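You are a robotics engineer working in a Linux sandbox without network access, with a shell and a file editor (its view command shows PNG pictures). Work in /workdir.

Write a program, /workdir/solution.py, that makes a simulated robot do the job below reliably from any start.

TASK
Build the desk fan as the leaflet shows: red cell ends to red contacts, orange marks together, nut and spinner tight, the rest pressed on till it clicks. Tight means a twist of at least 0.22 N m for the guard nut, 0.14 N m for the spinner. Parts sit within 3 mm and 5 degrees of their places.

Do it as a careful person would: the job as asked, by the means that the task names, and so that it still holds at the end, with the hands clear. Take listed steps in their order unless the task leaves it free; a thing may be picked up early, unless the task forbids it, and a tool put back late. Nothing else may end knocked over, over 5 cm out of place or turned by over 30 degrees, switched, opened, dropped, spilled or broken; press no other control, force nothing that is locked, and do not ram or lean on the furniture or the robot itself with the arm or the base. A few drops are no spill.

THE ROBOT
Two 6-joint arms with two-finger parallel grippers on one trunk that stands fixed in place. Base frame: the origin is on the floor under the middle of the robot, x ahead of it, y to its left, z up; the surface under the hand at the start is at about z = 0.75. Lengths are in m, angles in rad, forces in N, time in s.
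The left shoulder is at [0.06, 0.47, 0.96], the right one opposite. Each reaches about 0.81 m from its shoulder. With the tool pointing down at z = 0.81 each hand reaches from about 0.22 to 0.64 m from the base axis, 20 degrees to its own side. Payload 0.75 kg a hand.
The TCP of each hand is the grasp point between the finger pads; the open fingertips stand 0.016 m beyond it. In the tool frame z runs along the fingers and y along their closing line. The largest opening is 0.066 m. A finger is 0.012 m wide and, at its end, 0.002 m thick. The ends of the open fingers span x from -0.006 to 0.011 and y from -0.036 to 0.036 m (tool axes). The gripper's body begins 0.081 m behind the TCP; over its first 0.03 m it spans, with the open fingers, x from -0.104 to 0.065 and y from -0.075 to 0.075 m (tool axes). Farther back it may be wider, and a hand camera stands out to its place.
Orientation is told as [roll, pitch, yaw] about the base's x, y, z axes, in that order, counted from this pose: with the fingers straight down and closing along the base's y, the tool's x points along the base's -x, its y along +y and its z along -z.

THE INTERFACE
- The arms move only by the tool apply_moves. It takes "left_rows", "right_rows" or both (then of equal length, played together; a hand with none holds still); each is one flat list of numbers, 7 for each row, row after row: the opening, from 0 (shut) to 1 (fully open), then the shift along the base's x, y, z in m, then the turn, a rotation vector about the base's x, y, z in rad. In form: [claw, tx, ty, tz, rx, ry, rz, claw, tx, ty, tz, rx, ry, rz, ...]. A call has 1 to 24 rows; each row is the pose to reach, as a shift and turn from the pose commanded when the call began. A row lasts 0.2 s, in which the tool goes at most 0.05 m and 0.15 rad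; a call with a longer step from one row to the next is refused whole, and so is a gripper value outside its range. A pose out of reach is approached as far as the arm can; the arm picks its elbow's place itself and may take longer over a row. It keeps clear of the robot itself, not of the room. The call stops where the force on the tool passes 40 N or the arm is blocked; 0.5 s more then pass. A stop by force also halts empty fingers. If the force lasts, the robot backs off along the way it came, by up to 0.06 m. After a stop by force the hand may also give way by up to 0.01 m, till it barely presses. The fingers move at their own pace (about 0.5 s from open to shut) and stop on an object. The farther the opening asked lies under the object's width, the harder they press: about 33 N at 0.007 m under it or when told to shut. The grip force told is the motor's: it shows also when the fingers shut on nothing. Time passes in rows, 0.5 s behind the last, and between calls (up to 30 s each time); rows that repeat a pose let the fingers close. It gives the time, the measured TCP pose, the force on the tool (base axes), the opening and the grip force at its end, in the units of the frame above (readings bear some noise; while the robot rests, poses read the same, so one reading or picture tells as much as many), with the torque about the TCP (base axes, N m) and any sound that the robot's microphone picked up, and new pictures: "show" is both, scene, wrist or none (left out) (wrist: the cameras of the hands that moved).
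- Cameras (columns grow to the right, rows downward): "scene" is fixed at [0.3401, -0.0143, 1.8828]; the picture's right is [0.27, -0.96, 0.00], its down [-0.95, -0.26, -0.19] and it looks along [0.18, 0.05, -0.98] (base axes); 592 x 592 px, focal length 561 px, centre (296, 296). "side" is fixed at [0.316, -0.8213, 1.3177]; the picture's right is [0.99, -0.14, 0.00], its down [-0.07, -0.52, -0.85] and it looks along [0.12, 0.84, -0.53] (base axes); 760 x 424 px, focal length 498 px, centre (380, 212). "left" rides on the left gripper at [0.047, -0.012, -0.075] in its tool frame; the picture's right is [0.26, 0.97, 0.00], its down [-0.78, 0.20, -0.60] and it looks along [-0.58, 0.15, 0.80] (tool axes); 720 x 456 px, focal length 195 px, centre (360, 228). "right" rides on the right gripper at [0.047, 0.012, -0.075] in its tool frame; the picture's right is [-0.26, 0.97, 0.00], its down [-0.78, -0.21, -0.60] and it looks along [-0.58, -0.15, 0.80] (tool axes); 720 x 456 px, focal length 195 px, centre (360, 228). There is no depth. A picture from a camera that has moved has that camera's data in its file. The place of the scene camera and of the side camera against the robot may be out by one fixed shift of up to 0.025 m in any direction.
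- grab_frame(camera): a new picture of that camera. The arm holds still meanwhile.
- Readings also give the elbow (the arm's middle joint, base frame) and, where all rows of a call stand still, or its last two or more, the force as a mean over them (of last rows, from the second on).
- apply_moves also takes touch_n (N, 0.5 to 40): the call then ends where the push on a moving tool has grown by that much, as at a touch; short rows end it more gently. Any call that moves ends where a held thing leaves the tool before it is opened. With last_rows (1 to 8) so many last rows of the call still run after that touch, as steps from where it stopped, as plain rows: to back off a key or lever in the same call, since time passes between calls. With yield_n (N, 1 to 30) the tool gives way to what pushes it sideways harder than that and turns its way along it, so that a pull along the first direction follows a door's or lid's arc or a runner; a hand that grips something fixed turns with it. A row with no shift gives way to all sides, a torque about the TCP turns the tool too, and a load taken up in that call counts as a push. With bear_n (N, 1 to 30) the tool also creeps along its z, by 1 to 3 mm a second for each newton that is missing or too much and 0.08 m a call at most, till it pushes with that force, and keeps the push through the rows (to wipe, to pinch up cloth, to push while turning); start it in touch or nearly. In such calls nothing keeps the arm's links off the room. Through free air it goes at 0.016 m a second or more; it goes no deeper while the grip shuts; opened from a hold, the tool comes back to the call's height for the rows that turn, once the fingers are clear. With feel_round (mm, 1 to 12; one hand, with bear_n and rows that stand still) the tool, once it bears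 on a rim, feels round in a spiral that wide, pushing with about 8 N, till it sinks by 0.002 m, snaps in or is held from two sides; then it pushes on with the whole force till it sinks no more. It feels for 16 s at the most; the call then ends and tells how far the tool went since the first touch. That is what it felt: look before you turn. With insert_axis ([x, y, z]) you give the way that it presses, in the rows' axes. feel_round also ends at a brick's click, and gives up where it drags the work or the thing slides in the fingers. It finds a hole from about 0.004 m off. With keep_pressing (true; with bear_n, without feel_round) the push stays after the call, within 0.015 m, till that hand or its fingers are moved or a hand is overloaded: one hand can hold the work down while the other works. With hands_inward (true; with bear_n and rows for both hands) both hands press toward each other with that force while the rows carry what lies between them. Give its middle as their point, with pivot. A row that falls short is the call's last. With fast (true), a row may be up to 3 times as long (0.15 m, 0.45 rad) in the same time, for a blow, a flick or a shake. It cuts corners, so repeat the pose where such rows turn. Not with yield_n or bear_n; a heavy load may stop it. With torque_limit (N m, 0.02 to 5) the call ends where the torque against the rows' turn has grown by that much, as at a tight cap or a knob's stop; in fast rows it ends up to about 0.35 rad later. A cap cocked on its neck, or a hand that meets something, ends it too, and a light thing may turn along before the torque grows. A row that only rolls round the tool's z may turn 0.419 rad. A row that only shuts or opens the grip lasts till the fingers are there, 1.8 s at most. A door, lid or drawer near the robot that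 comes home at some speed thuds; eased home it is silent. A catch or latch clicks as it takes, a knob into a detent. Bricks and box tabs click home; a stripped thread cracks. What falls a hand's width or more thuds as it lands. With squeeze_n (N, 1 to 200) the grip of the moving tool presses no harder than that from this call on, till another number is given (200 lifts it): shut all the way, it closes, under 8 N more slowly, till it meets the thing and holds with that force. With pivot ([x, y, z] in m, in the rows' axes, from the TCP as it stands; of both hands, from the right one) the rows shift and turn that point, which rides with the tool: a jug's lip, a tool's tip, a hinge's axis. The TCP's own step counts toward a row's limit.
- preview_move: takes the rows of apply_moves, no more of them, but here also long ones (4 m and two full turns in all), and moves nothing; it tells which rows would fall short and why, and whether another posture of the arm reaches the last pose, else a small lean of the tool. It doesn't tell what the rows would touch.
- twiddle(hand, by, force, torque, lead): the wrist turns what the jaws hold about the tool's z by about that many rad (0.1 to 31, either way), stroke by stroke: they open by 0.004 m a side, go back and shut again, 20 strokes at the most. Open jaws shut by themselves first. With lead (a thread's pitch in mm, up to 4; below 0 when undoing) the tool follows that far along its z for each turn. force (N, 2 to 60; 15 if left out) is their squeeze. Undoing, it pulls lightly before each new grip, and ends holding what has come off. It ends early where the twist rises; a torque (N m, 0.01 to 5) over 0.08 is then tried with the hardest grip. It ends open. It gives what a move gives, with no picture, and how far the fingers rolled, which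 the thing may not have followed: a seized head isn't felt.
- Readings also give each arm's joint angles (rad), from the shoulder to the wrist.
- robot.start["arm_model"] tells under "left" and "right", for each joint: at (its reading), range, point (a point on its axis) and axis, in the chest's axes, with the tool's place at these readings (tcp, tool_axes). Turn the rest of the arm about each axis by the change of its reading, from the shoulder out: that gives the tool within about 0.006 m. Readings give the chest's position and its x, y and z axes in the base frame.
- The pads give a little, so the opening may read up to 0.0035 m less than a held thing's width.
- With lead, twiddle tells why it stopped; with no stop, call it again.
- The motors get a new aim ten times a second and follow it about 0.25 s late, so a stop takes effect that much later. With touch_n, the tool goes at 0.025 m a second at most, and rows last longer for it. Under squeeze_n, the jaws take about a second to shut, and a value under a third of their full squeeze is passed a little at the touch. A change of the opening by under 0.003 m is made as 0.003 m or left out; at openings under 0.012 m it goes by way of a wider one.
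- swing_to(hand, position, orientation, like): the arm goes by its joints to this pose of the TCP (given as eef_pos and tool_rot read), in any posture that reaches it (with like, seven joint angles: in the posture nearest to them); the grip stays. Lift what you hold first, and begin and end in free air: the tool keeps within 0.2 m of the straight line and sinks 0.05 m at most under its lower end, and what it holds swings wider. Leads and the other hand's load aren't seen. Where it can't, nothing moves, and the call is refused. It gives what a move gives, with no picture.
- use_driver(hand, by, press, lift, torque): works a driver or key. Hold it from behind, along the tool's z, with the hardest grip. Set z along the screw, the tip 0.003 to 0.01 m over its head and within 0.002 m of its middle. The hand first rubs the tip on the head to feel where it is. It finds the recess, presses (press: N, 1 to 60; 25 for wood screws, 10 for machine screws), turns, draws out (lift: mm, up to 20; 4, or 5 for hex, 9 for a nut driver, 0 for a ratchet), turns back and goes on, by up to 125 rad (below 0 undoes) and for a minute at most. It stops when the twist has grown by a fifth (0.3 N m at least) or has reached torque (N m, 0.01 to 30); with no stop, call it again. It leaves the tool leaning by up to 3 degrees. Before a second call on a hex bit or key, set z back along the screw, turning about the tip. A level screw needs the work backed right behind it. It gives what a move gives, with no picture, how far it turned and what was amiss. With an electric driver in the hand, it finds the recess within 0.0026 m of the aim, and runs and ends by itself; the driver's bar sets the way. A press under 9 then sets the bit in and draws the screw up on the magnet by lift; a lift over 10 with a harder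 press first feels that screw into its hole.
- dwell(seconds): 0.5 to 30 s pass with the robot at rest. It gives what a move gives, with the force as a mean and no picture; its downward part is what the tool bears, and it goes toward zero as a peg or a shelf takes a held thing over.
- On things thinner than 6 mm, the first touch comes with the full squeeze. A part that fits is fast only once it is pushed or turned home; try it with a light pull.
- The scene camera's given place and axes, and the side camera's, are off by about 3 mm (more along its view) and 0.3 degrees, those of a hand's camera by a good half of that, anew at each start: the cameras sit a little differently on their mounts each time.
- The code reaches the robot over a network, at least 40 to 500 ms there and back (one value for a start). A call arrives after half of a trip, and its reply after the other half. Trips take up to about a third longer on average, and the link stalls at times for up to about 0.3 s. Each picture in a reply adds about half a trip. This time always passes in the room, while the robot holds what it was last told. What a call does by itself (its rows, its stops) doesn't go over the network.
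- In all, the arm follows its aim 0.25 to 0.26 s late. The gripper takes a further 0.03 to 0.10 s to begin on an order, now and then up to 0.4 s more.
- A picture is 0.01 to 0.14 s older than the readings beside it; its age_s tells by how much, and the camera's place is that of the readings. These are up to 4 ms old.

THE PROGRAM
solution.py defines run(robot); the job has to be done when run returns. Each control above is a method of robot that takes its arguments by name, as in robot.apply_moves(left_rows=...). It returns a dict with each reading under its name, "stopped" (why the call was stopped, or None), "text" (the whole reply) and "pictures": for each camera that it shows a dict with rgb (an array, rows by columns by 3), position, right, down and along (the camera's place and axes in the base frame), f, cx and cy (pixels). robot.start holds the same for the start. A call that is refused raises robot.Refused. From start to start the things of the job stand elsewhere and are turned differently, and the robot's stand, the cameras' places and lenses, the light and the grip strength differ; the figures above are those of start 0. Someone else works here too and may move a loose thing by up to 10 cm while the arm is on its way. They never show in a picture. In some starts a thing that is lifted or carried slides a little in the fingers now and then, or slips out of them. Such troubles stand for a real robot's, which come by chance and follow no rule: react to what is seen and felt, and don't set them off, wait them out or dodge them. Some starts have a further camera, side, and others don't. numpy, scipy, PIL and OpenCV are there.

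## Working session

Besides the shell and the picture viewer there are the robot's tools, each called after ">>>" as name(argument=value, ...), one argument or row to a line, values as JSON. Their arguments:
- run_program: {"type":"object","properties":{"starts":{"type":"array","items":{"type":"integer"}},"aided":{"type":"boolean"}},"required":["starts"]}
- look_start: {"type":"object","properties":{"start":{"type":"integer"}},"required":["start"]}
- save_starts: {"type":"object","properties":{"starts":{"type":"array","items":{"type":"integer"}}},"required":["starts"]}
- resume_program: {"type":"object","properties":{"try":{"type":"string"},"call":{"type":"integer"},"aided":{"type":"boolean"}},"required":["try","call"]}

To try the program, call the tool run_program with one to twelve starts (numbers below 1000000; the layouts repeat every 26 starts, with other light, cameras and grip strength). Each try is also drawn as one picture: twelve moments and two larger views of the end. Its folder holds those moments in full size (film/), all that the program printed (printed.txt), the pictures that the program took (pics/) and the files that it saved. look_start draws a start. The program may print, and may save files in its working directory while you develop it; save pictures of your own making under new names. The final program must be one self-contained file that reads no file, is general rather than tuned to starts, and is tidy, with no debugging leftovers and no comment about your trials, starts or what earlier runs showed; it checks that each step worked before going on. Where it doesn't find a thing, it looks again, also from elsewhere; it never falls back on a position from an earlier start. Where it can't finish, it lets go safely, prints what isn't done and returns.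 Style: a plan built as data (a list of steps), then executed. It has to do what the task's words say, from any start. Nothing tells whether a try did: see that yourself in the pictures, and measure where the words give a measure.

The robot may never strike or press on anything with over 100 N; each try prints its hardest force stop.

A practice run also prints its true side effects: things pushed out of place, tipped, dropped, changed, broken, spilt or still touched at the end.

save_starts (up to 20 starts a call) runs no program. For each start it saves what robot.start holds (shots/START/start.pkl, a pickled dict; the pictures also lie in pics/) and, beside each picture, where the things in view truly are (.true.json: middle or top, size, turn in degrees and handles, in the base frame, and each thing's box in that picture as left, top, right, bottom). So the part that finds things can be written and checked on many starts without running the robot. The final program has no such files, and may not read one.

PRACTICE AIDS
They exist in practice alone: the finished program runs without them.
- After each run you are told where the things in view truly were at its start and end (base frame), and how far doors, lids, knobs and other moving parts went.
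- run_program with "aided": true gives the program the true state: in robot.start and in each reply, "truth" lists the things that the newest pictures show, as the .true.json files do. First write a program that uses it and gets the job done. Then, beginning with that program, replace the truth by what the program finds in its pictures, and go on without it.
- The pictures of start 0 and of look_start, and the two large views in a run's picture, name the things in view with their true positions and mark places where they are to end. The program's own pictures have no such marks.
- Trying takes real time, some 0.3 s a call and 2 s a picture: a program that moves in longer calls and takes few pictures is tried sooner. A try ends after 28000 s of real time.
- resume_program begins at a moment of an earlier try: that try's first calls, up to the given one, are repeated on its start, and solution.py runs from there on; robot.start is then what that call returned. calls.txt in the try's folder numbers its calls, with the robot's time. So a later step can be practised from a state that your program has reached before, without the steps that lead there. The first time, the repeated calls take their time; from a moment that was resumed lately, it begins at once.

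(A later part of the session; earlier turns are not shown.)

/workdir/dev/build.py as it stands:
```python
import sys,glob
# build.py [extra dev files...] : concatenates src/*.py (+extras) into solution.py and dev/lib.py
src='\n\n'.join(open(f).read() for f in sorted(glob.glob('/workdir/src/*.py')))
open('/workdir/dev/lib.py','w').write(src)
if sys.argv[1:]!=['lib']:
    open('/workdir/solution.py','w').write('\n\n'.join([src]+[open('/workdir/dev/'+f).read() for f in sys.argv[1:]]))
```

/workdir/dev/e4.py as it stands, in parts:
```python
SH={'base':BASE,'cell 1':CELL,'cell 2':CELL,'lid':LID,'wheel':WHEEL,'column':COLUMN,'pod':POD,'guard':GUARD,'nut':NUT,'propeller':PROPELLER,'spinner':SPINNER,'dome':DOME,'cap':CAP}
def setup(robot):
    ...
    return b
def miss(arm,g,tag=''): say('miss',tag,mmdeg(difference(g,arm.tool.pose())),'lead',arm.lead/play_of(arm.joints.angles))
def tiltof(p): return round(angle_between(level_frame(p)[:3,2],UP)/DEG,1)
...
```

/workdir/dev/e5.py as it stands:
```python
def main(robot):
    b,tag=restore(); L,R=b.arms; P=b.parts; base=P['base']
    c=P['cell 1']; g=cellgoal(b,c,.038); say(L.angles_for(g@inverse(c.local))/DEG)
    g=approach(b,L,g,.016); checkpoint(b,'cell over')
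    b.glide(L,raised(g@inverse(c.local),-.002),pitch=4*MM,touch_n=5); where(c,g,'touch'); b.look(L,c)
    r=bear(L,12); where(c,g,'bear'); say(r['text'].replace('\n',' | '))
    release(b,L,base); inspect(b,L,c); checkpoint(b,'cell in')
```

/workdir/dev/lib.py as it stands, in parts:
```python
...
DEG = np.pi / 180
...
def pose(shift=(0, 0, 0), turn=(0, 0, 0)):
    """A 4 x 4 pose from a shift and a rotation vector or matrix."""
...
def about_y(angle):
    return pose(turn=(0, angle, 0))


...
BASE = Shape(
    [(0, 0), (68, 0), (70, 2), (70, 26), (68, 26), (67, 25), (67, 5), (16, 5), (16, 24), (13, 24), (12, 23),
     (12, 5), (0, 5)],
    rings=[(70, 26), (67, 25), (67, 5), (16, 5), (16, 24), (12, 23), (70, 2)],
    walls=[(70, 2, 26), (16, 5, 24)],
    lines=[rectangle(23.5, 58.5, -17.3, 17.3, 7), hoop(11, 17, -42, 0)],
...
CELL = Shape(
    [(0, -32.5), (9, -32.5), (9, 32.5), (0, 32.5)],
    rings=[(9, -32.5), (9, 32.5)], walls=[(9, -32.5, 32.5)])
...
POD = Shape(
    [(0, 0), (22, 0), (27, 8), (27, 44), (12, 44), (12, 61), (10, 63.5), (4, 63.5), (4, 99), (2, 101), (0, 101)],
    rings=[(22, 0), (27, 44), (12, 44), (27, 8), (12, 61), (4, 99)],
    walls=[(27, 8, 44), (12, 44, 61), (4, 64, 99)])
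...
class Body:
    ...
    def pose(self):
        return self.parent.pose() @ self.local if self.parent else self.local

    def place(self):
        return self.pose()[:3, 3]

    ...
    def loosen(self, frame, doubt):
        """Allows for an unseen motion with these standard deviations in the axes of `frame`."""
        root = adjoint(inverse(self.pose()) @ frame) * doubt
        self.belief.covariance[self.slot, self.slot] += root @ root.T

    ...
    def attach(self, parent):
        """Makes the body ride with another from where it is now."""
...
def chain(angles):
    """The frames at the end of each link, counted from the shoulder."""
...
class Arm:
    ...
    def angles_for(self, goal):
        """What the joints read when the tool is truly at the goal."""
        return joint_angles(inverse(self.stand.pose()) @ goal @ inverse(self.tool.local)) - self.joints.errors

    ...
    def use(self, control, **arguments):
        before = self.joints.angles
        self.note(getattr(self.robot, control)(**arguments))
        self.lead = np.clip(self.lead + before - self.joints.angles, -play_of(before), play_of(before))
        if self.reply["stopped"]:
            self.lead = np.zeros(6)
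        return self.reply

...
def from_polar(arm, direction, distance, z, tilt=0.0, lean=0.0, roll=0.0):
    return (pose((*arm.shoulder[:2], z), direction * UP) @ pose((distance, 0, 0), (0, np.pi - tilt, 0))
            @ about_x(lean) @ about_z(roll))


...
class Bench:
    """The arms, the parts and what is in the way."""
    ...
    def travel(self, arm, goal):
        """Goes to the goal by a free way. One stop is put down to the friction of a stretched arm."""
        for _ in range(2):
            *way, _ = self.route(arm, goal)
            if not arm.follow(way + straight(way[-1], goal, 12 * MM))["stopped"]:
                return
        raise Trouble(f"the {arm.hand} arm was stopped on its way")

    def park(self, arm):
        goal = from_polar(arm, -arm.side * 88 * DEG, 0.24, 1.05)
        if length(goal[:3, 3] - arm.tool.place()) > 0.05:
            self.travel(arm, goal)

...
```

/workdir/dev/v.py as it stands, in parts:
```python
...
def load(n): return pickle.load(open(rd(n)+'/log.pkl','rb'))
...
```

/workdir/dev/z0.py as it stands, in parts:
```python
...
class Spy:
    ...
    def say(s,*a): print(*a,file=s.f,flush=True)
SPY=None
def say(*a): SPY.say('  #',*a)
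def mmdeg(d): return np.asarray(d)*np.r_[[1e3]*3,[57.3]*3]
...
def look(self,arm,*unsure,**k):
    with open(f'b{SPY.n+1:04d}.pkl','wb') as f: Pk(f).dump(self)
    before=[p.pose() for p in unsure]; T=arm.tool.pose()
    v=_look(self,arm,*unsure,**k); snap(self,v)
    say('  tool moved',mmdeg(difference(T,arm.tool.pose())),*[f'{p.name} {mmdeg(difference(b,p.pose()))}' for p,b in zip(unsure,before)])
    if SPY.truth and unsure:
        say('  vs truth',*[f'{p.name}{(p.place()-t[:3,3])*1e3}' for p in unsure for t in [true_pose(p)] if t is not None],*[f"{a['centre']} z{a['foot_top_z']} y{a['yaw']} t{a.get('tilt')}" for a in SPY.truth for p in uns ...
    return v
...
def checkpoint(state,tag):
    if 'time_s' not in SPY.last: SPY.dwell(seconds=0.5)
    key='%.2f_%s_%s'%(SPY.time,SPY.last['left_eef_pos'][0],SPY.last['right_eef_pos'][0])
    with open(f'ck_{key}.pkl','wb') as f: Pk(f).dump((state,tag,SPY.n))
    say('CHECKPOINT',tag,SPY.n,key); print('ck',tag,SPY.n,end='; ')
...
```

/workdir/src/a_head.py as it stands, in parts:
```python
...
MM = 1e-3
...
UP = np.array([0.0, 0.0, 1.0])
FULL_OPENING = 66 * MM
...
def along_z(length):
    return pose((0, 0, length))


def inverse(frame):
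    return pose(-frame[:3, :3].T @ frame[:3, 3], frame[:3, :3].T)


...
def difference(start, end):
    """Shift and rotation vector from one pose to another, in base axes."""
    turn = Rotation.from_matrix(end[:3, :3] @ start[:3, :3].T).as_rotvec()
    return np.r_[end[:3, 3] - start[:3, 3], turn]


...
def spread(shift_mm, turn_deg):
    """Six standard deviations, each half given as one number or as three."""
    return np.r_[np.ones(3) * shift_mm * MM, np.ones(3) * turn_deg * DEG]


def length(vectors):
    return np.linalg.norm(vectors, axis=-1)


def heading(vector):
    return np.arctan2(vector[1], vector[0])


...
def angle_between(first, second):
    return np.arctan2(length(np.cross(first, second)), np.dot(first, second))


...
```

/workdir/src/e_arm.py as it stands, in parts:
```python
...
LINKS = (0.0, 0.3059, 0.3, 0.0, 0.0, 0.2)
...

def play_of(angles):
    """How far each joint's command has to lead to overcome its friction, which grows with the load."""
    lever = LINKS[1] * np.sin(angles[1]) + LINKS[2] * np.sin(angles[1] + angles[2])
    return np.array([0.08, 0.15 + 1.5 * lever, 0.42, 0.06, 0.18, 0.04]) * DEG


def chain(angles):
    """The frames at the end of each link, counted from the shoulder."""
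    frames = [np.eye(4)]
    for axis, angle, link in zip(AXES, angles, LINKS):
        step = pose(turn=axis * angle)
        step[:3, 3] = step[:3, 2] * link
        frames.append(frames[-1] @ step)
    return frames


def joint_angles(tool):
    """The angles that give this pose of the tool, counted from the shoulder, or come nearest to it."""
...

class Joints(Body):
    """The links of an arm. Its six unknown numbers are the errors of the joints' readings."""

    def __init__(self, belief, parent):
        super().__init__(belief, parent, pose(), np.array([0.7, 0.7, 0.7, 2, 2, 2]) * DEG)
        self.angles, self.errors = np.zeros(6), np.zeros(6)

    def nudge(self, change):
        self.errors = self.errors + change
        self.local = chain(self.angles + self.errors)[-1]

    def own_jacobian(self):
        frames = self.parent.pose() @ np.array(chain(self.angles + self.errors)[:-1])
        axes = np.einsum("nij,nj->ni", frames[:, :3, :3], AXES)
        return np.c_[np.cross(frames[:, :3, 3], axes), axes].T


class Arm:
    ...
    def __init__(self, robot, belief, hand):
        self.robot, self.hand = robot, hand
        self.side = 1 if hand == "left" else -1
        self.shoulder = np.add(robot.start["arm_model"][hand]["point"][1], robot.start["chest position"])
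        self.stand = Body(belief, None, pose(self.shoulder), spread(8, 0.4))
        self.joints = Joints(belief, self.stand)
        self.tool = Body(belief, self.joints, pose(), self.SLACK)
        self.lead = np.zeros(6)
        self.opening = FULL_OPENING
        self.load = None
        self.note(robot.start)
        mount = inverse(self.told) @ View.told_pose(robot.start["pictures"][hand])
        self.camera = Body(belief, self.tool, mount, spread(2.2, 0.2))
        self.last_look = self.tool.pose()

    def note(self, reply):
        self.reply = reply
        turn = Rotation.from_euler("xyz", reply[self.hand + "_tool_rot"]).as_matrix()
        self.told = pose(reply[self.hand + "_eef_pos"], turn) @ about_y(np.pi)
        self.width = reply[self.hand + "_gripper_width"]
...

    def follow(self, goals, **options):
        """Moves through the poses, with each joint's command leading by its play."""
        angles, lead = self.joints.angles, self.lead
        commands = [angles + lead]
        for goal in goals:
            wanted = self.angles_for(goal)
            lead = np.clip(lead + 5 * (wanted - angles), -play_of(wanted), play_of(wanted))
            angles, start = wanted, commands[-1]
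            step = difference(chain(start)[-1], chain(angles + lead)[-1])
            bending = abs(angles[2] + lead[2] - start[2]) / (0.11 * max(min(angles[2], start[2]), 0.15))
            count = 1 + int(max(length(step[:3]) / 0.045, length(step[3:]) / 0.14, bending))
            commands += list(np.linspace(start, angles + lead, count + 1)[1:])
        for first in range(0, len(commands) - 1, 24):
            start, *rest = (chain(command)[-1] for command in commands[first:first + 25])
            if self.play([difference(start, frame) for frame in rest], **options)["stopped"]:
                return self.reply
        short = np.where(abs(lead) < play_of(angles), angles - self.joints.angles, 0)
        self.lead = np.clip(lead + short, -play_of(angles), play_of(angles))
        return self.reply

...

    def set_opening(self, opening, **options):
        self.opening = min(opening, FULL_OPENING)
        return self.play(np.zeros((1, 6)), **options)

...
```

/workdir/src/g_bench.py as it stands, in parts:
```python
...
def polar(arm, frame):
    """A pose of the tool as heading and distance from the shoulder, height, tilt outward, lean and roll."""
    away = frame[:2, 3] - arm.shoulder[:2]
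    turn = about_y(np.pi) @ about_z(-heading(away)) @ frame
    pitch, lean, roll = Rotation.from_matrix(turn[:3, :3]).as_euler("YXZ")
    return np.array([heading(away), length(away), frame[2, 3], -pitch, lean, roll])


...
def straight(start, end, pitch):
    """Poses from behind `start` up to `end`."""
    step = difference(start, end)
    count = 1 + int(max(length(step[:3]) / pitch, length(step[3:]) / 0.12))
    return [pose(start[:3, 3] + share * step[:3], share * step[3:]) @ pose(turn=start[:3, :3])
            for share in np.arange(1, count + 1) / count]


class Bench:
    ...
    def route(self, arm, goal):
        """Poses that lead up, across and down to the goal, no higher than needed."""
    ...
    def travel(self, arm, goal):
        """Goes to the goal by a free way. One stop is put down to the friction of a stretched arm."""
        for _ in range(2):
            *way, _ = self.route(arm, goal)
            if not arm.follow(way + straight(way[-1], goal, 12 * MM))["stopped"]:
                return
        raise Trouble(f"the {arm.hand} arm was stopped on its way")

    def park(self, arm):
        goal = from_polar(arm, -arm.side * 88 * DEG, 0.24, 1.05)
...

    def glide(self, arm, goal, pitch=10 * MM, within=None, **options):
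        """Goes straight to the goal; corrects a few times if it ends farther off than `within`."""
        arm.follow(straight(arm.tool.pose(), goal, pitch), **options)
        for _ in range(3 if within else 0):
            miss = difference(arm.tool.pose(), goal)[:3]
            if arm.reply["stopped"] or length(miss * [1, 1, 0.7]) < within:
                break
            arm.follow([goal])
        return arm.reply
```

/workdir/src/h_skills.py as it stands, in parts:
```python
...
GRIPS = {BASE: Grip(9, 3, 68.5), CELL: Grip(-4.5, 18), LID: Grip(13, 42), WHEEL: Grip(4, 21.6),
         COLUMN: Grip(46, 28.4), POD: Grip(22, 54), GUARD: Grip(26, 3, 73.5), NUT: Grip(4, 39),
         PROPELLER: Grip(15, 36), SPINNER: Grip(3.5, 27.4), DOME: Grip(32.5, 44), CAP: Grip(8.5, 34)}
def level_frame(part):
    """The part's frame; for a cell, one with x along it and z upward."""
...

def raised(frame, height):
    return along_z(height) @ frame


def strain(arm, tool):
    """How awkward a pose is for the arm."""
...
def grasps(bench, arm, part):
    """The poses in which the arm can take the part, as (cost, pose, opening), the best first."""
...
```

```bash
cd /workdir && cat > dev/e6.py <<'E'
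def main(robot):
    b=Bench(robot,SH); a=b.arms[1]
    def swing(c):
        T=pose(a.shoulder)@chain(c)[-1]
        a.use('swing_to',hand='right',position=T[:3,3].tolist(),orientation=Rotation.from_matrix((T@about_y(np.pi))[:3,:3]).as_euler('xyz').tolist(),like=a.reply['right_joint angles'])
    b.travel(a,from_polar(a,60*DEG,.50,.92)); c=a.joints.angles.copy()
    for name,st,n in [('0',(0,0,0,0,0,0),3),('j2',(0,.3,0,0,-.3,0),10),('wrist',(0,0,0,0,.12,0),10),('-wrist',(0,0,0,0,-.12,0),10),('roll',(0,0,0,0,0,.3),6),('elb',(0,0,.15,0,0,0),8)]:
        E=[]
        for i in range(n):
            c=c+np.array(st)*DEG; swing(c); E.append((c-a.joints.angles)/DEG)
        with np.printoptions(precision=2,sign=' ',floatmode='fixed'): SPY.say('@',name); [SPY.say('@',e) for e in np.array(E).T]
E
python dev/build.py z0.py e4.py e6.py
```

```text
(no output)
```

>>> run_program(
  starts=[0],
  aided=true,
)

```text
start 0: the program ran to its end; ended at 61 s after 49 calls; force stops 0; side effects: none; picture: runs/018_start0/film.png
truly, at the start (base frame, m): desk fan base middle [0.564, 0.05, 0.763], turned -90.0 degrees; deep guard middle [0.651, 0.242, 0.772], turned -178.0 degrees; propeller middle [0.572, -0.34, 0.761], turned 130.0 degrees; battery cell middle [0.441, 0.104, 0.759], turned 8.0 degrees; battery cell middle [0.462, 0.491, 0.759], turned 132.0 degrees; base lid middle [0.722, 0.431, 0.763], turned -112.0 degrees; speed wheel middle [0.421, 0.296, 0.759], turned 41.0 degrees; column middle [0.459, -0.015, 0.793], turned 161.0 degrees; motor pod middle [0.467, -0.091, 0.8], turned -134.0 degrees; guard nut middle [0.381, -0.283, 0.758], turned 36.0 degrees; spinner middle [0.399, -0.211, 0.758], turned -51.0 degrees; domed guard middle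 [0.678, -0.115, 0.771], turned -88.0 degrees; hub cap middle [0.298, 0.277, 0.759], turned -157.0 degrees; cell rest middle [0.513, 0.19, 0.754], turned -90.0 degrees; cell rest middle [0.513, 0.295, 0.754], turned -90.0 degrees
truly, at the end (base frame, m): desk fan base middle [0.564, 0.05, 0.763], turned -90.0 degrees; deep guard middle [0.651, 0.242, 0.772], turned -178.0 degrees; propeller middle [0.572, -0.34, 0.761], turned 130.0 degrees; battery cell middle [0.441, 0.104, 0.759], turned 8.0 degrees; battery cell middle [0.462, 0.491, 0.759], turned 132.0 degrees; base lid middle [0.722, 0.431, 0.763], turned -112.0 degrees; speed wheel middle [0.421, 0.296, 0.759], turned 41.0 degrees; column middle [0.459, -0.015, 0.793], turned 161.0 degrees; motor pod middle [0.467, -0.091, 0.8], turned -134.0 degrees; guard nut middle [0.381, -0.283, 0.758], turned 36.0 degrees; spinner middle [0.399, -0.211, 0.758], turned -51.0 degrees; domed guard middle [0.678, -0.115, 0.771], turned -88.0 degrees; hub cap middle [0.298, 0.277, 0.759], turned -157.0 degrees; cell rest middle [0.513, 0.19, 0.754], turned -90.0 degrees; cell rest middle [0.513, 0.295, 0.754], turned -90.0 degrees
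```

```bash
cd /workdir && dev/L | grep '^@'; W=600 dev/L | sed -n 4,14p | sed 's/position.*->//'
```

```text
@ 0
@ [ 0.04  0.04  0.01]
@ [-0.28 -0.26 -0.36]
@ [-0.17 -0.24 -0.24]
@ [-0.06 -0.06 -0.06]
@ [ 0.05  0.10  0.08]
@ [ 0.05  0.05  0.02]
@ j2
@ [ 0.00  0.03  0.03  0.03  0.04  0.03  0.01  0.01  0.04  0.03]
@ [-0.20 -0.30 -0.25 -0.21 -0.22 -0.27 -0.25 -0.20 -0.25 -0.25]
@ [-0.20 -0.28 -0.29 -0.35 -0.29 -0.24 -0.32 -0.40 -0.30 -0.29]
@ [-0.06 -0.06 -0.06 -0.06 -0.06 -0.06 -0.01 -0.01 -0.01 -0.01]
@ [-0.18 -0.23 -0.15 -0.12 -0.18 -0.18 -0.12 -0.09 -0.14 -0.15]
@ [ 0.02  0.05  0.06  0.06  0.07  0.07 -0.07 -0.07 -0.03 -0.03]
@ wrist
@ [ 0.03  0.03  0.01  0.04  0.02  0.04  0.05  0.04  0.03  0.03]
@ [-0.36 -0.36 -0.36 -0.44 -0.58 -0.58 -0.61 -0.60 -0.57 -0.67]
@ [-0.28 -0.35 -0.50 -0.40 -0.40 -0.47 -0.44 -0.46 -0.52 -0.35]
@ [-0.01 -0.01 -0.01 -0.07 -0.01 -0.01 -0.01 -0.01 -0.01 -0.00]
@ [-0.04  0.15  0.42  0.40 -0.31  0.16  0.17  0.30  0.46  0.33]
@ [-0.04 -0.03 -0.05 -0.01 -0.06 -0.03 -0.03 -0.04 -0.04  0.06]
@ -wrist
@ [ 0.02  0.04  0.03  0.03  0.03  0.03  0.06  0.05  0.04  0.03]
@ [-0.65 -0.70 -0.72 -0.71 -0.68 -0.68 -0.66 -0.68 -0.70 -0.72]
@ [-0.41 -0.33 -0.30 -0.31 -0.38 -0.38 -0.43 -0.40 -0.35 -0.30]
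@ [-0.00  0.00  0.00  0.00 -0.00 -0.00 -0.06 -0.06 -0.00 -0.01]
@ [ 0.25 -0.02 -0.15 -0.15 -0.12 -0.24 -0.16 -0.29 -0.27 -0.29]
@ [ 0.06  0.07  0.06  0.07  0.07  0.07  0.12  0.11  0.08 -0.04]
@ roll
@ [ 0.04  0.01  0.01 -0.00  0.00  0.01]
@ [-0.74 -0.70 -0.70 -0.72 -0.71 -0.74]
@ [-0.29 -0.43 -0.43 -0.46 -0.46 -0.43]
@ [-0.01 -0.02 -0.02  0.01 -0.01 -0.02]
@ [-0.28  0.05  0.05 -0.23 -0.23 -0.23]
@ [ 0.27  0.27  0.57  0.21  0.12  0.15]
@ elb
@ [ 0.04  0.04  0.04  0.04  0.04  0.04  0.03  0.07]
@ [-0.71 -0.70 -0.68 -0.74 -0.77 -0.75 -0.72 -0.74]
@ [-0.36 -0.24 -0.14 -0.05  0.02 -0.18 -0.20 -0.16]
@ [-0.02 -0.02 -0.02 -0.03 -0.03  0.02 -0.04 -0.04]
@ [ 0.04 -0.05 -0.01 -0.01 -0.08  0.07  0.11  0.12]
@ [ 0.12  0.12  0.12  0.12  0.13  0.11  0.12  0.16]
3 t=8.9 swing_to hand=right  p=[308.9, -41.1, 913.9] F=[-1.4, -3.4, 1.6] Mz=-0.01 w=65.9 g=0.1  [1.1s]
4 t=10.0 swing_to hand=right  p=[308.8, -41.2, 913.7] F=[-1.5, -3.7, 1.5] Mz=0.03 w=65.9 g=0.1  [1.0s]
5 t=11.1 swing_to hand=right  p=[308.5, -41.2, 912.9] F=[-3.1, -4.8, 1.6] Mz=-0.01 w=65.9 g=0.0  [1.0s]
@ 0
@ [ 0.04  0.04  0.01]
@ [-0.28 -0.26 -0.36]
@ [-0.17 -0.24 -0.24]
@ [-0.06 -0.06 -0.06]
@ [ 0.05  0.10  0.08]
@ [ 0.05  0.05  0.02]
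6 t=12.3 swing_to hand=right  p=[308.6, -41.0, 911.9] F=[0.5, 2.0, 5.1] Mz=-0.01 w=65.9 g=0.1  [1.6s]
```

```bash
cd /workdir && W=600 dev/L | grep -v '^@' | sed 's/position.*->//; s/swing_to hand=right//; s/Mz.*//' | awk 'NR<=18 || NR%3==0'
```

```text
/workdir/runs/018_start0
1 t=5.8  r=(24,[66.0,27.0,16.4,-76.6,1.3,-0.7,59.7]) -> p=[310.2, -37.2, 1000.2] F=[12.9, 20.4, 3.1] 
2 t=7.8  r=(5,[66.0,-0.3,-0.5,-97.8,-1.6,0.9,0.0]) -> p=[309.2, -40.3, 917.2] F=[0.9, 1.9, 5.4] 
3 t=8.9   p=[308.9, -41.1, 913.9] F=[-1.4, -3.4, 1.6] 
4 t=10.0   p=[308.8, -41.2, 913.7] F=[-1.5, -3.7, 1.5] 
5 t=11.1   p=[308.5, -41.2, 912.9] F=[-3.1, -4.8, 1.6] 
6 t=12.3   p=[308.6, -41.0, 911.9] F=[0.5, 2.0, 5.1] 
7 t=13.4   p=[308.9, -41.0, 908.0] F=[-1.4, -1.8, 3.1] 
8 t=14.5   p=[309.4, -40.1, 905.7] F=[-1.0, -1.6, 3.8] 
9 t=15.6   p=[309.7, -39.6, 903.1] F=[-1.7, -3.2, 3.2] 
10 t=16.8   p=[310.2, -38.9, 900.7] F=[-1.1, -1.5, 3.7] 
11 t=17.9   p=[310.6, -38.1, 897.9] F=[0.6, -1.3, 3.7] 
12 t=19.0   p=[310.9, -37.6, 895.0] F=[-0.3, 0.1, 3.4] 
13 t=20.1   p=[311.1, -37.2, 892.4] F=[-0.6, -2.0, 4.4] 
14 t=21.3   p=[311.8, -36.5, 889.8] F=[-2.7, -2.5, 3.3] 
15 t=22.4   p=[312.1, -35.9, 887.2] F=[-0.9, -1.5, 2.8] 
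16 t=23.5   p=[312.0, -36.0, 886.3] F=[-2.8, -4.2, 2.7] 
17 t=24.6   p=[312.0, -36.1, 885.9] F=[3.8, 5.3, 3.7] 
20 t=28.2   p=[310.2, -39.0, 883.9] F=[-8.6, -14.9, -1.0] 
23 t=31.5   p=[310.6, -38.6, 883.4] F=[-2.4, -4.7, 0.6] 
26 t=34.9   p=[310.3, -38.9, 883.2] F=[-0.7, -0.3, 0.6] 
29 t=38.2   p=[310.5, -38.7, 883.2] F=[0.0, -1.3, 1.4] 
32 t=41.6   p=[310.9, -38.1, 883.0] F=[-1.2, -1.8, 2.1] 
35 t=44.9   p=[311.5, -36.9, 883.0] F=[-0.5, -0.5, 1.5] 
38 t=48.3   p=[311.6, -36.3, 882.5] F=[-1.0, -0.2, 1.5] 
41 t=51.7   p=[311.1, -37.2, 882.2] F=[-0.1, -0.5, 1.7] 
44 t=55.0   p=[311.3, -37.3, 881.9] F=[1.9, 4.2, 3.2] 
47 t=58.3   p=[310.3, -39.3, 879.0] F=[3.0, 5.5, 1.5] 
```

```bash
cd /workdir && cat > dev/e6.py <<'E'
def main(robot):
  b=Bench(robot,SH); D=[]
  for a in b.arms: b.park(a)
  for a in b.arms:
    def swing(c):
        T=pose(a.shoulder)@chain(c)[-1]
        a.use('swing_to',hand=a.hand,position=T[:3,3].tolist(),orientation=Rotation.from_matrix((T@about_y(np.pi))[:3,:3]).as_euler('xyz').tolist(),like=a.reply[a.hand+'_joint angles'])
    for rho,z,tilt in [(.3,.92,0),(.4,.92,0),(.4,1.02,0),(.48,.92,0),(.5,1.0,0),(.56,.92,0),(.56,.95,30),(.66,.95,30),(.7,.95,50)]:
        c=a.angles_for(from_polar(a,-a.side*55*DEG,rho,z,tilt*DEG)); s=np.array([1,1,1,1,1,1])*1.5*DEG
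        swing(c-s); swing(c+s); e1=(c+s-a.joints.angles)/DEG; swing(c-s); e2=(c-s-a.joints.angles)/DEG; D.append((c,e1,e2))
        with np.printoptions(precision=2,sign=' ',floatmode='fixed'): SPY.say('@',rho,z,tilt,(e1+e2)/2,(e1-e2)/2)
    b.park(a)
  pickle.dump(D,open('D.pkl','wb'))
E
python dev/build.py z0.py e4.py e6.py
```

```text
(no output)
```

>>> run_program(
  starts=[0,7],
  aided=true,
)

```text
start 0: the program ran to its end; ended at 101 s after 60 calls; force stops 0; side effects: none; picture: runs/019_start0/film.png
truly, at the start (base frame, m): desk fan base middle [0.564, 0.05, 0.763], turned -90.0 degrees; deep guard middle [0.651, 0.242, 0.772], turned -178.0 degrees; propeller middle [0.572, -0.34, 0.761], turned 130.0 degrees; battery cell middle [0.441, 0.104, 0.759], turned 8.0 degrees; battery cell middle [0.462, 0.491, 0.759], turned 132.0 degrees; base lid middle [0.722, 0.431, 0.763], turned -112.0 degrees; speed wheel middle [0.421, 0.296, 0.759], turned 41.0 degrees; column middle [0.459, -0.015, 0.793], turned 161.0 degrees; motor pod middle [0.467, -0.091, 0.8], turned -134.0 degrees; guard nut middle [0.381, -0.283, 0.758], turned 36.0 degrees; spinner middle [0.399, -0.211, 0.758], turned -51.0 degrees; domed guard middle [0.678, -0.115, 0.771], turned -88.0 degrees; hub cap middle [0.298, 0.277, 0.759], turned -157.0 degrees; cell rest middle [0.513, 0.19, 0.754], turned -90.0 degrees; cell rest middle [0.513, 0.295, 0.754], turned -90.0 degrees
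truly, at the end (base frame, m): desk fan base middle [0.564, 0.05, 0.763], turned -90.0 degrees; deep guard middle [0.651, 0.242, 0.772], turned -178.0 degrees; propeller middle [0.572, -0.34, 0.761], turned 130.0 degrees; battery cell middle [0.441, 0.104, 0.759], turned 8.0 degrees; battery cell middle [0.462, 0.491, 0.759], turned 132.0 degrees; base lid middle [0.722, 0.431, 0.763], turned -112.0 degrees; speed wheel middle [0.421, 0.296, 0.759], turned 41.0 degrees; column middle [0.459, -0.015, 0.793], turned 161.0 degrees; motor pod middle [0.467, -0.091, 0.8], turned -134.0 degrees; guard nut middle [0.381, -0.283, 0.758], turned 36.0 degrees; spinner middle [0.399, -0.211, 0.758], turned -51.0 degrees; domed guard middle [0.678, -0.115, 0.771], turned -88.0 degrees; hub cap middle [0.298, 0.277, 0.759], turned -157.0 degrees

start 7: the program ran to its end; ended at 82 s after 60 calls; force stops 0; side effects: none; picture: runs/019_start7/film.png
truly, at the start (base frame, m): desk fan base middle [0.514, 0.0, 0.763], turned -90.0 degrees; deep guard middle [0.574, 0.176, 0.772], turned -92.0 degrees; propeller middle [0.552, -0.365, 0.761], turned -169.0 degrees; battery cell middle [0.334, 0.141, 0.762], turned -45.0 degrees; battery cell middle [0.308, 0.342, 0.759], turned -71.0 degrees; base lid middle [0.722, 0.369, 0.763], turned -22.0 degrees; speed wheel middle [0.477, 0.284, 0.759], turned -92.0 degrees; column middle [0.474, -0.244, 0.793], turned 119.0 degrees; motor pod middle [0.351, -0.096, 0.8], turned -129.0 degrees; guard nut middle [0.498, -0.509, 0.758], turned 138.0 degrees; spinner middle [0.471, -0.109, 0.758], turned -13.0 degrees; domed guard middle [0.643, -0.18, 0.771], turned -89.0 degrees; hub cap middle [0.338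, 0.487, 0.759], turned -35.0 degrees; cell rest middle [0.363, 0.15, 0.754], turned -98.0 degrees; cell rest middle [0.463, 0.14, 0.754], turned -90.0 degrees
truly, at the end (base frame, m): desk fan base middle [0.514, 0.0, 0.763], turned -90.0 degrees; deep guard middle [0.574, 0.176, 0.772], turned -92.0 degrees; propeller middle [0.552, -0.365, 0.761], turned -169.0 degrees; battery cell middle [0.334, 0.141, 0.762], turned -45.0 degrees; battery cell middle [0.308, 0.342, 0.759], turned -71.0 degrees; base lid middle [0.722, 0.369, 0.763], turned -22.0 degrees; speed wheel middle [0.477, 0.284, 0.759], turned -92.0 degrees; column middle [0.474, -0.244, 0.793], turned 119.0 degrees; motor pod middle [0.351, -0.096, 0.8], turned -129.0 degrees; guard nut middle [0.498, -0.509, 0.758], turned 138.0 degrees; spinner middle [0.471, -0.109, 0.758], turned -13.0 degrees; domed guard middle [0.643, -0.18, 0.771], turned -89.0 degrees; hub cap middle [0.338, 0.487, 0.759], turned -35.0 degrees
```

```bash
cd /workdir && grep -h '^@' runs/019*/log.txt
```

```text
@ 0.3 0.92 0 [-0.10 -0.65 -0.39  0.13  0.01 -0.36] [ 0.12  0.67  0.42  0.17  0.35  0.31]
@ 0.4 0.92 0 [-0.03 -0.94 -0.37 -0.02 -0.01  0.12] [ 0.01  0.82  0.29  0.21  0.54  0.18]
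@ 0.4 1.02 0 [ 0.06 -0.87 -0.48 -0.13  0.01  0.22] [ 0.01  0.67  0.50  0.21  0.28  0.13]
@ 0.48 0.92 0 [-0.00 -1.20 -0.32 -0.09 -0.08 -0.12] [-0.15  0.80  0.57  0.20  0.19  0.08]
@ 0.5 1.0 0 [-0.01 -1.03 -0.64 -0.07  0.16 -0.02] [-0.19  0.86  0.53  0.26  0.25  0.03]
@ 0.56 0.92 0 [-0.09 -1.39 -0.26  0.09 -0.18  0.12] [-0.22  1.16  0.06  0.12  0.61  0.18]
@ 0.56 0.95 30 [ 0.04 -1.05 -0.57 -0.10 -0.08  0.20] [-0.11  0.80  0.53  0.18  0.24  0.18]
@ 0.66 0.95 30 [ 0.01 -1.50 -0.29  0.02 -0.45  0.10] [-0.35  0.89  0.50  0.33  0.20  0.06]
@ 0.7 0.95 50 [-0.07 -1.32 -0.66  0.42  0.02 -0.24] [-0.27  0.90  0.52 -0.03  0.31  0.46]
@ 0.3 0.92 0 [ 0.08 -0.60 -0.43 -0.04  0.01  0.14] [ 0.28  0.72  0.35  0.03  0.36  0.24]
@ 0.4 0.92 0 [ 0.07 -0.96 -0.35 -0.09 -0.12  0.15] [-0.01  0.64  0.59  0.27  0.21  0.13]
@ 0.4 1.02 0 [ 0.06 -0.98 -0.23 -0.02 -0.25 -0.08] [ 0.00  0.73  0.46  0.19  0.34  0.12]
@ 0.48 0.92 0 [ 0.02 -1.10 -0.44  0.07 -0.07 -0.15] [-0.11  0.95  0.25  0.29  0.46  0.18]
@ 0.5 1.0 0 [ 0.03 -1.23 -0.31 -0.09 -0.18  0.01] [-0.09  0.98  0.26  0.18  0.43  0.27]
@ 0.56 0.92 0 [-0.03 -1.26 -0.55  0.09  0.07  0.00] [-0.19  0.95  0.51  0.12  0.29  0.28]
@ 0.56 0.95 30 [-0.01 -1.10 -0.52  0.03 -0.14  0.04] [-0.11  0.83  0.48  0.40  0.26  0.03]
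@ 0.66 0.95 30 [ 0.03 -1.45 -0.31  0.02 -0.26 -0.01] [-0.30  0.99  0.42  0.32  0.14  0.19]
@ 0.7 0.95 50 [ 0.03 -1.45 -0.31 -0.21 -0.45  0.15] [-0.23  0.97  0.47  0.13  0.19  0.35]
@ 0.3 0.92 0 [-0.06 -0.61 -0.42  0.06 -0.01 -0.22] [ 0.18  0.60  0.37  0.24  0.29  0.27]
@ 0.4 0.92 0 [-0.01 -0.86 -0.44  0.07 -0.02 -0.10] [ 0.07  0.67  0.51  0.30  0.14  0.30]
@ 0.4 1.02 0 [ 0.05 -0.91 -0.37 -0.08 -0.15  0.03] [-0.01  0.68  0.41  0.26  0.35  0.11]
@ 0.48 0.92 0 [ 0.06 -1.01 -0.51 -0.09  0.08  0.04] [-0.14  0.87  0.29  0.33  0.39  0.03]
@ 0.5 1.0 0 [-0.08 -1.17 -0.37  0.07 -0.04 -0.14] [-0.05  0.75  0.56  0.11  0.10  0.18]
@ 0.56 0.92 0 [-0.02 -1.21 -0.65 -0.01  0.20 -0.11] [-0.28  0.74  0.72  0.31  0.03  0.19]
@ 0.56 0.95 30 [-0.02 -1.11 -0.42  0.08 -0.19 -0.06] [-0.12  0.93  0.14  0.24  0.53  0.14]
@ 0.66 0.95 30 [ 0.00 -1.38 -0.51 -0.06 -0.12  0.07] [-0.34  0.86  0.66  0.36 -0.08 -0.04]
@ 0.7 0.95 50 [ 0.06 -1.26 -0.73 -0.22 -0.03  0.15] [-0.21  0.96  0.33  0.01  0.41  0.32]
@ 0.3 0.92 0 [-0.08 -0.61 -0.37  0.11 -0.14 -0.09] [ 0.07  0.63  0.29  0.31  0.54 -0.10]
@ 0.4 0.92 0 [ 0.00 -0.84 -0.48  0.04 -0.03 -0.03] [ 0.10  0.60  0.56  0.14  0.13  0.35]
@ 0.4 1.02 0 [ 0.04 -0.69 -0.64 -0.03  0.16  0.03] [-0.02  0.72  0.30  0.32  0.44 -0.01]
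@ 0.48 0.92 0 [-0.02 -1.17 -0.29  0.11 -0.16 -0.22] [-0.11  0.71  0.55  0.22  0.09  0.09]
@ 0.5 1.0 0 [ 0.04 -1.12 -0.46 -0.12 -0.05  0.22] [-0.10  0.79  0.45  0.22  0.22  0.23]
@ 0.56 0.92 0 [ 0.10 -1.29 -0.53 -0.11  0.04  0.17] [-0.29  1.14 -0.03  0.32  0.61  0.20]
@ 0.56 0.95 30 [-0.02 -1.19 -0.25  0.10 -0.27 -0.19] [-0.15  0.90  0.20  0.44  0.47  0.04]
@ 0.66 0.95 30 [ 0.01 -1.21 -0.77  0.15  0.08 -0.18] [-0.29  1.23 -0.23  0.17  0.72  0.18]
@ 0.7 0.95 50 [ 0.03 -1.37 -0.46 -0.04 -0.19  0.18] [-0.30  0.95  0.44  0.40  0.18  0.08]
```

```bash
cd /workdir && python - <<'E'
s=open('src/e_arm.py').read()
a=s.index('def play_of'); b=s.index('def chain')
s=s[:a]+s[b:]
s=s.replace('''class Joints(Body):''','''def levers_of(angles):
    """How far the elbow, the wrist and the tool stand out from the joint before each."""
    return np.take(LINKS, [1, 2, 5]) * np.sin(np.cumsum(angles[[1, 2, 4]]))


def sag_of(angles):
    """How far each joint hangs beyond its command under the arm's weight."""
    upper, fore, hand = levers_of(angles)
    return np.array([0, 2.6 * (upper + fore) + 0.5 * hand - 0.15, 0.42 + 0.6 * hand, 0, 1.6 * hand, 0]) * DEG


def play_of(angles):
    """How far each joint's command has to lead to overcome its friction."""
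    return np.array([0.06, 0.28 + 1.17 * levers_of(angles)[:2].sum(), 0.42, 0.2, 0.28, 0.15]) * DEG


def give_of(angles):
    """How far each joint's command has to lead for the tool to press straight down with 1 N."""
    upper, fore, hand = levers_of(angles)
    return np.array([0, 0.3 * (upper + fore + hand), 0.27 * (fore + hand), 0, 1.5 * hand, 0]) * DEG


class Joints(Body):''')
s=s.replace('''        self.lead = np.zeros(6)
        self.opening''','''        self.opening''')
s=s.replace('''        self.last_look = self.tool.pose()

    def note''','''        self.last_look = self.tool.pose()
        self.command = self.joints.angles - sag_of(self.joints.angles)
        self.trim = np.zeros(6)
        self.anchored = False

    def note''')
a=s.index('    def follow'); b=s.index('    def set_opening')
s=s[:a]+'''    def rest_command(self, angles):
        """The command under which the joints rest at these angles."""
        return angles - sag_of(angles) + self.trim

    def anchor(self):
        """In free air: gives the command as an absolute pose, so that the rows count from a known one."""
        frame = pose(self.shoulder) @ chain(self.command)[-1] @ about_y(np.pi)
        self.note(self.robot.swing_to(hand=self.hand, position=frame[:3, 3].tolist(),
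                                      orientation=Rotation.from_matrix(frame[:3, :3]).as_euler("xyz").tolist(),
                                      like=self.reply[self.hand + "_joint angles"]))
        self.anchored = True

    def send(self, commands, **options):
        """Plays one row for each set of joint commands, with the present opening."""
        for first in range(0, len(commands), 24):
            start, batch = chain(self.command)[-1], commands[first:first + 24]
            rows = [(self.opening / FULL_OPENING, *difference(start, chain(command)[-1])) for command in batch]
            self.note(self.robot.apply_moves(**{self.hand + "_rows": np.ravel(rows).round(7).tolist()}, **options))
            if self.reply["stopped"]:
                self.command, self.anchored = self.joints.angles, False
                break
            self.command = batch[-1]
        return self.reply

    def steer(self, waypoints, **options):
        """Moves through these joint angles, with each joint's command leading by its play."""
        angles, commands = self.joints.angles, [self.command]
        lead = self.command - self.rest_command(angles)
        for wanted in waypoints:
            play = play_of(wanted)
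            lead = np.clip(np.clip(lead, -play, play) + 5 * (wanted - angles), -play, play)
            angles, start, end = wanted, commands[-1], self.rest_command(wanted) + lead
            step = difference(chain(start)[-1], chain(end)[-1])
            bending = abs(end[2] - start[2]) / (0.11 * max(min(end[2], start[2]), 0.15))
            count = 1 + int(max(length(step[:3]) / 0.045, length(step[3:]) / 0.14, bending))
            commands += list(np.linspace(start, end, count + 1)[1:])
        return self.send(commands[1:], **options)

    def follow(self, goals, **options):
        return self.steer([self.angles_for(goal) for goal in goals], **options)

    def settle(self, goal):
        """Comes down on the goal with every joint sliding the way that it will go on, so that no play is left."""
        wanted = self.angles_for(goal)
        onward = self.angles_for(raised(goal, -6 * MM)) - wanted
        way = np.where(onward < 0, -1, 1)
        stride = way * np.maximum(abs(onward), np.array([0.15, 0.6, 0.5, 0.4, 0.5, 0.3]) * DEG)
        self.steer([wanted - 2 * stride, wanted - 1.3 * stride, wanted - stride])
        error = self.command - way * play_of(wanted) - self.rest_command(self.joints.angles)
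        self.trim = np.clip(self.trim + error * [0, 1, 1, 1, 1, 1], -0.6 * DEG, 0.6 * DEG)
        self.steer([wanted - 0.4 * stride, wanted, wanted])

    def sink(self, depth, pitch=3 * MM):
        """Shifts the command straight down."""
        start = chain(self.command)[-1]
        depths = np.linspace(0, depth, 2 + int(depth / pitch))[1:]
        return self.send([joint_angles(raised(start, -each)) for each in depths])

    def press(self, goal, force):
        """Aims at the goal and beyond it, so as to press straight down with the force."""
        wanted = self.angles_for(goal)
        end = self.rest_command(wanted) + (force + 3) * give_of(wanted)
        return self.send([*np.linspace(self.command, end, 6)[1:], end])

    def relax(self):
        """Takes all push off the tool where it stands."""
        return self.send(np.linspace(self.command, self.rest_command(self.joints.angles), 4)[1:])

'''+s[b:]
s=s.replace("return self.play(np.zeros((1, 6)), **options)","return self.send([self.command], **options)")
open('src/e_arm.py','w').write(s)
s=open('src/h_skills.py').read()
r='''def raised(frame, height):
    return along_z(height) @ frame


'''
s=s.replace(r,''); open('src/h_skills.py','w').write(s)
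s=open('src/a_head.py').read(); s=s.replace('def inverse(frame)',r+'def inverse(frame)'); open('src/a_head.py','w').write(s)
s=open('src/g_bench.py').read()
s=s.replace('''            *way, _ = self.route(arm, goal)
            if not arm.follow(way + straight(way[-1], goal, 12 * MM))["stopped"]:
''','''            *way, _ = self.route(arm, goal)
            arm.trim = np.zeros(6)
            if not arm.follow(way + straight(way[-1], goal, 12 * MM))["stopped"]:
                if not arm.anchored:
                    arm.anchor()
''')
a=s.index('    def glide')
s=s[:a]+'''    def glide(self, arm, goal, pitch=10 * MM):
        """Goes straight to the goal."""
        return arm.follow(straight(arm.tool.pose(), goal, pitch))
'''
open('src/g_bench.py','w').write(s)

s=open('dev/e4.py').read()
a=s.index('def miss')
s=s[:a]+'''def miss(arm,g,tag=''): say('miss',tag,mmdeg(difference(g,arm.tool.pose())),'trim',arm.trim/DEG)
def tiltof(p): return round(angle_between(level_frame(p)[:3,2],UP)/DEG,1)
def where(p,goal,tag=''): say('AT',tag,p.name,mmdeg(difference(goal,p.pose())))
def take(b,arm,part,ok=lambda t:True,lift=.03,sq=200):
    cost,tool,op=[g for g in grasps(b,arm,part) if ok(g[1])][0]; say('TAKE',part.name,arm.hand,round(cost,2),polar(arm,tool)*[57.3,1e3,1e3,57.3,57.3,57.3])
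    rel=inverse(level_frame(part))@tool; g=GRIPS[part.shape]
    h=(9*MM if part.shape is CELL else part.shape.top if part.shape is not POD else .044)-g.height*MM
    arm.opening=FULL_OPENING
    b.travel(arm,raised(tool,h+.03)); part.loosen(pose(part.place()),spread((1,1,0),(0,0,1))); b.look(arm,part); miss(arm,raised(tool,h+.03),'travel')
    tool=level_frame(part)@rel; arm.opening=op
    arm.settle(raised(tool,h+.004)); miss(arm,raised(tool,h+.004),'settled')
    arm.sink(arm.tool.place()[2]-tool[2,3]); miss(arm,tool,'sunk')
    arm.relax(); arm.set_opening(0,squeeze_n=sq); miss(arm,tool,'closed')
    part.attach(arm.tool); arm.load=part; part.loosen(arm.tool.pose()@along_z(.01),spread(1.5,3))
    b.glide(arm,raised(tool,lift))
    b.look(arm,part); say('tilt',tiltof(part))
def release(b,arm,parent,up=.04,extra=12):
    p=arm.load; arm.relax(); arm.set_opening((GRIPS[p.shape].width+extra)*MM); p.attach(parent); arm.load=None
    b.glide(arm,raised(arm.tool.pose(),up))
def put(b,arm,goal):
    p=arm.load; T=goal@inverse(p.local); b.travel(arm,raised(T,.025)); arm.settle(raised(T,.005)); where(p,goal,'settled')
    arm.sink(arm.tool.place()[2]-T[2,3]+.003); where(p,goal,'down')
    release(b,arm,None); f=level_frame(p); T=pose((*f[:2,3],goal[2,3]),heading(f[:3,0])*UP)
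    p.put(None,T@inverse(f)@p.pose()); p.loosen(T,spread((2,2,0),(0,0,2))); arm.set_opening(1); b.look(arm,p)
def shift(b,arm,p,xy,**k):
    take(b,arm,p,**k); f=level_frame(p); z=.759 if p.shape is CELL else .75
    a=heading(f[:3,0])+heading(np.array(xy)-arm.shoulder[:2])-heading(f[:2,3]-arm.shoulder[:2])
    put(b,arm,pose((*xy,z),a*UP)@inverse(f)@p.pose())
def approach(b,arm,goal,h,back=0):
    p=arm.load; base=b.parts['base']; rel=inverse(base.pose())@goal
    base.loosen(base.pose(),spread((1,1,0),(0,0,1))); p.loosen(arm.tool.pose()@along_z(.01),spread(1,2))
    if back:
        v=polar(arm,raised(goal@inverse(p.local),h+.022)); v[1]-=back; b.travel(arm,from_polar(arm,*v)); b.look(arm,base,p)
    b.travel(arm,raised(goal@inverse(p.local),h+.022)); b.look(arm,base,p)
    goal=base.pose()@rel
    arm.settle(raised(goal@inverse(p.local),h+.003)); where(p,goal,'settled'); return goal
def inspect(b,arm,p,loose=1):
    base=b.parts['base']; arm.set_opening(1); p.loosen(p.pose(),spread(1.5,2)*loose); base.loosen(base.pose(),spread((1,1,0),(0,0,1))); b.look(arm,base,p); say('ON BASE',p.name,p.local[:3,3]*1e3,tiltof(p))
def cellgoal(b,p,y): return b.parts['base'].pose()@pose((0,y,.014))@inverse(level_frame(p))@p.pose()
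def roundgoal(b,arm,xyz,roll=0):
    G=[b.parts['base'].pose()@pose(np.array(xyz)*MM,a*DEG*UP) for a in range(0,360,5)]
    return min(G,key=lambda g:abs(arm.angles_for(g@inverse(arm.load.local))[5]-roll))
def insert(b,arm,g,forces=(8,14,20,26)):
    p=arm.load; arm.sink(p.place()[2]-g[2,3]); where(p,g,'sunk')
    for f in forces:
        if arm.reply.get('heard'): break
        arm.press(raised(arm.tool.pose(),-.002),f); where(p,g,f'pressed {f}')
'''
open('dev/e4.py','w').write(s)
open('dev/e5.py','w').write('''def main(robot):
    b=setup(robot); L,R=b.arms; P=b.parts; base=P['base']; checkpoint(b,'surveyed')
    shift(b,L,base,(.31,0.0)); checkpoint(b,'base put')
    for c,y in ((P['cell 1'],.038),(P['cell 2'],-.038)):
        take(b,L,c,ok=lambda t:abs(L.angles_for(cellgoal(b,c,y)@inverse(c.pose())@t)[5])<2.5)
        g=approach(b,L,cellgoal(b,c,y),.016); insert(b,L,g); release(b,L,base); c.put(base,inverse(base.pose())@g); inspect(b,L,c,.1)
    checkpoint(b,'cells in')
''')
E
python dev/build.py z0.py e4.py e5.py
```

```text
(no output)
```

>>> run_program(
  starts=[0],
  aided=true,
)

```text
start 0: the program ran to its end; ended at 226 s after 100 calls; force stops 1, the hardest at 40 N; side effects: none; picture: runs/020_start0/film.png
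truly, at the start (base frame, m): desk fan base middle [0.564, 0.05, 0.763], turned -90.0 degrees; deep guard middle [0.651, 0.242, 0.772], turned -178.0 degrees; propeller middle [0.572, -0.34, 0.761], turned 130.0 degrees; battery cell middle [0.441, 0.104, 0.759], turned 8.0 degrees; battery cell middle [0.462, 0.491, 0.759], turned 132.0 degrees; base lid middle [0.722, 0.431, 0.763], turned -112.0 degrees; speed wheel middle [0.421, 0.296, 0.759], turned 41.0 degrees; column middle [0.459, -0.015, 0.793], turned 161.0 degrees; motor pod middle [0.467, -0.091, 0.8], turned -134.0 degrees; guard nut middle [0.381, -0.283, 0.758], turned 36.0 degrees; spinner middle [0.399, -0.211, 0.758], turned -51.0 degrees; domed guard middle [0.678, -0.115, 0.771], turned -88.0 degrees; hub cap middle [0.298, 0.277, 0.759], turned -157.0 degrees; cell rest middle [0.513, 0.19, 0.754], turned -90.0 degrees; cell rest middle [0.513, 0.295, 0.754], turned -90.0 degrees
truly, at the end (base frame, m): desk fan base middle [0.547, 0.069, 0.763], turned -85.0 degrees; deep guard middle [0.651, 0.242, 0.772], turned -178.0 degrees; propeller middle [0.572, -0.34, 0.761], turned 130.0 degrees; battery cell middle [0.345, -0.011, 0.759], turned -110.0 degrees; battery cell middle [0.267, 0.022, 0.759], turned -110.0 degrees; base lid middle [0.722, 0.431, 0.763], turned -112.0 degrees; speed wheel middle [0.421, 0.296, 0.759], turned 41.0 degrees; column middle [0.459, -0.015, 0.793], turned 161.0 degrees; motor pod middle [0.467, -0.091, 0.8], turned -134.0 degrees; guard nut middle [0.381, -0.283, 0.758], turned 36.0 degrees; spinner middle [0.399, -0.211, 0.758], turned -51.0 degrees; domed guard middle [0.678, -0.115, 0.771], turned -88.0 degrees; hub cap middle [0.298, 0.277, 0.759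], turned -157.0 degrees; cell rest middle [0.513, 0.19, 0.754], turned -90.0 degrees; cell rest middle [0.513, 0.295, 0.754], turned -90.0 degrees
ck surveyed 28; ck base put 51; ck cells in 100;
```

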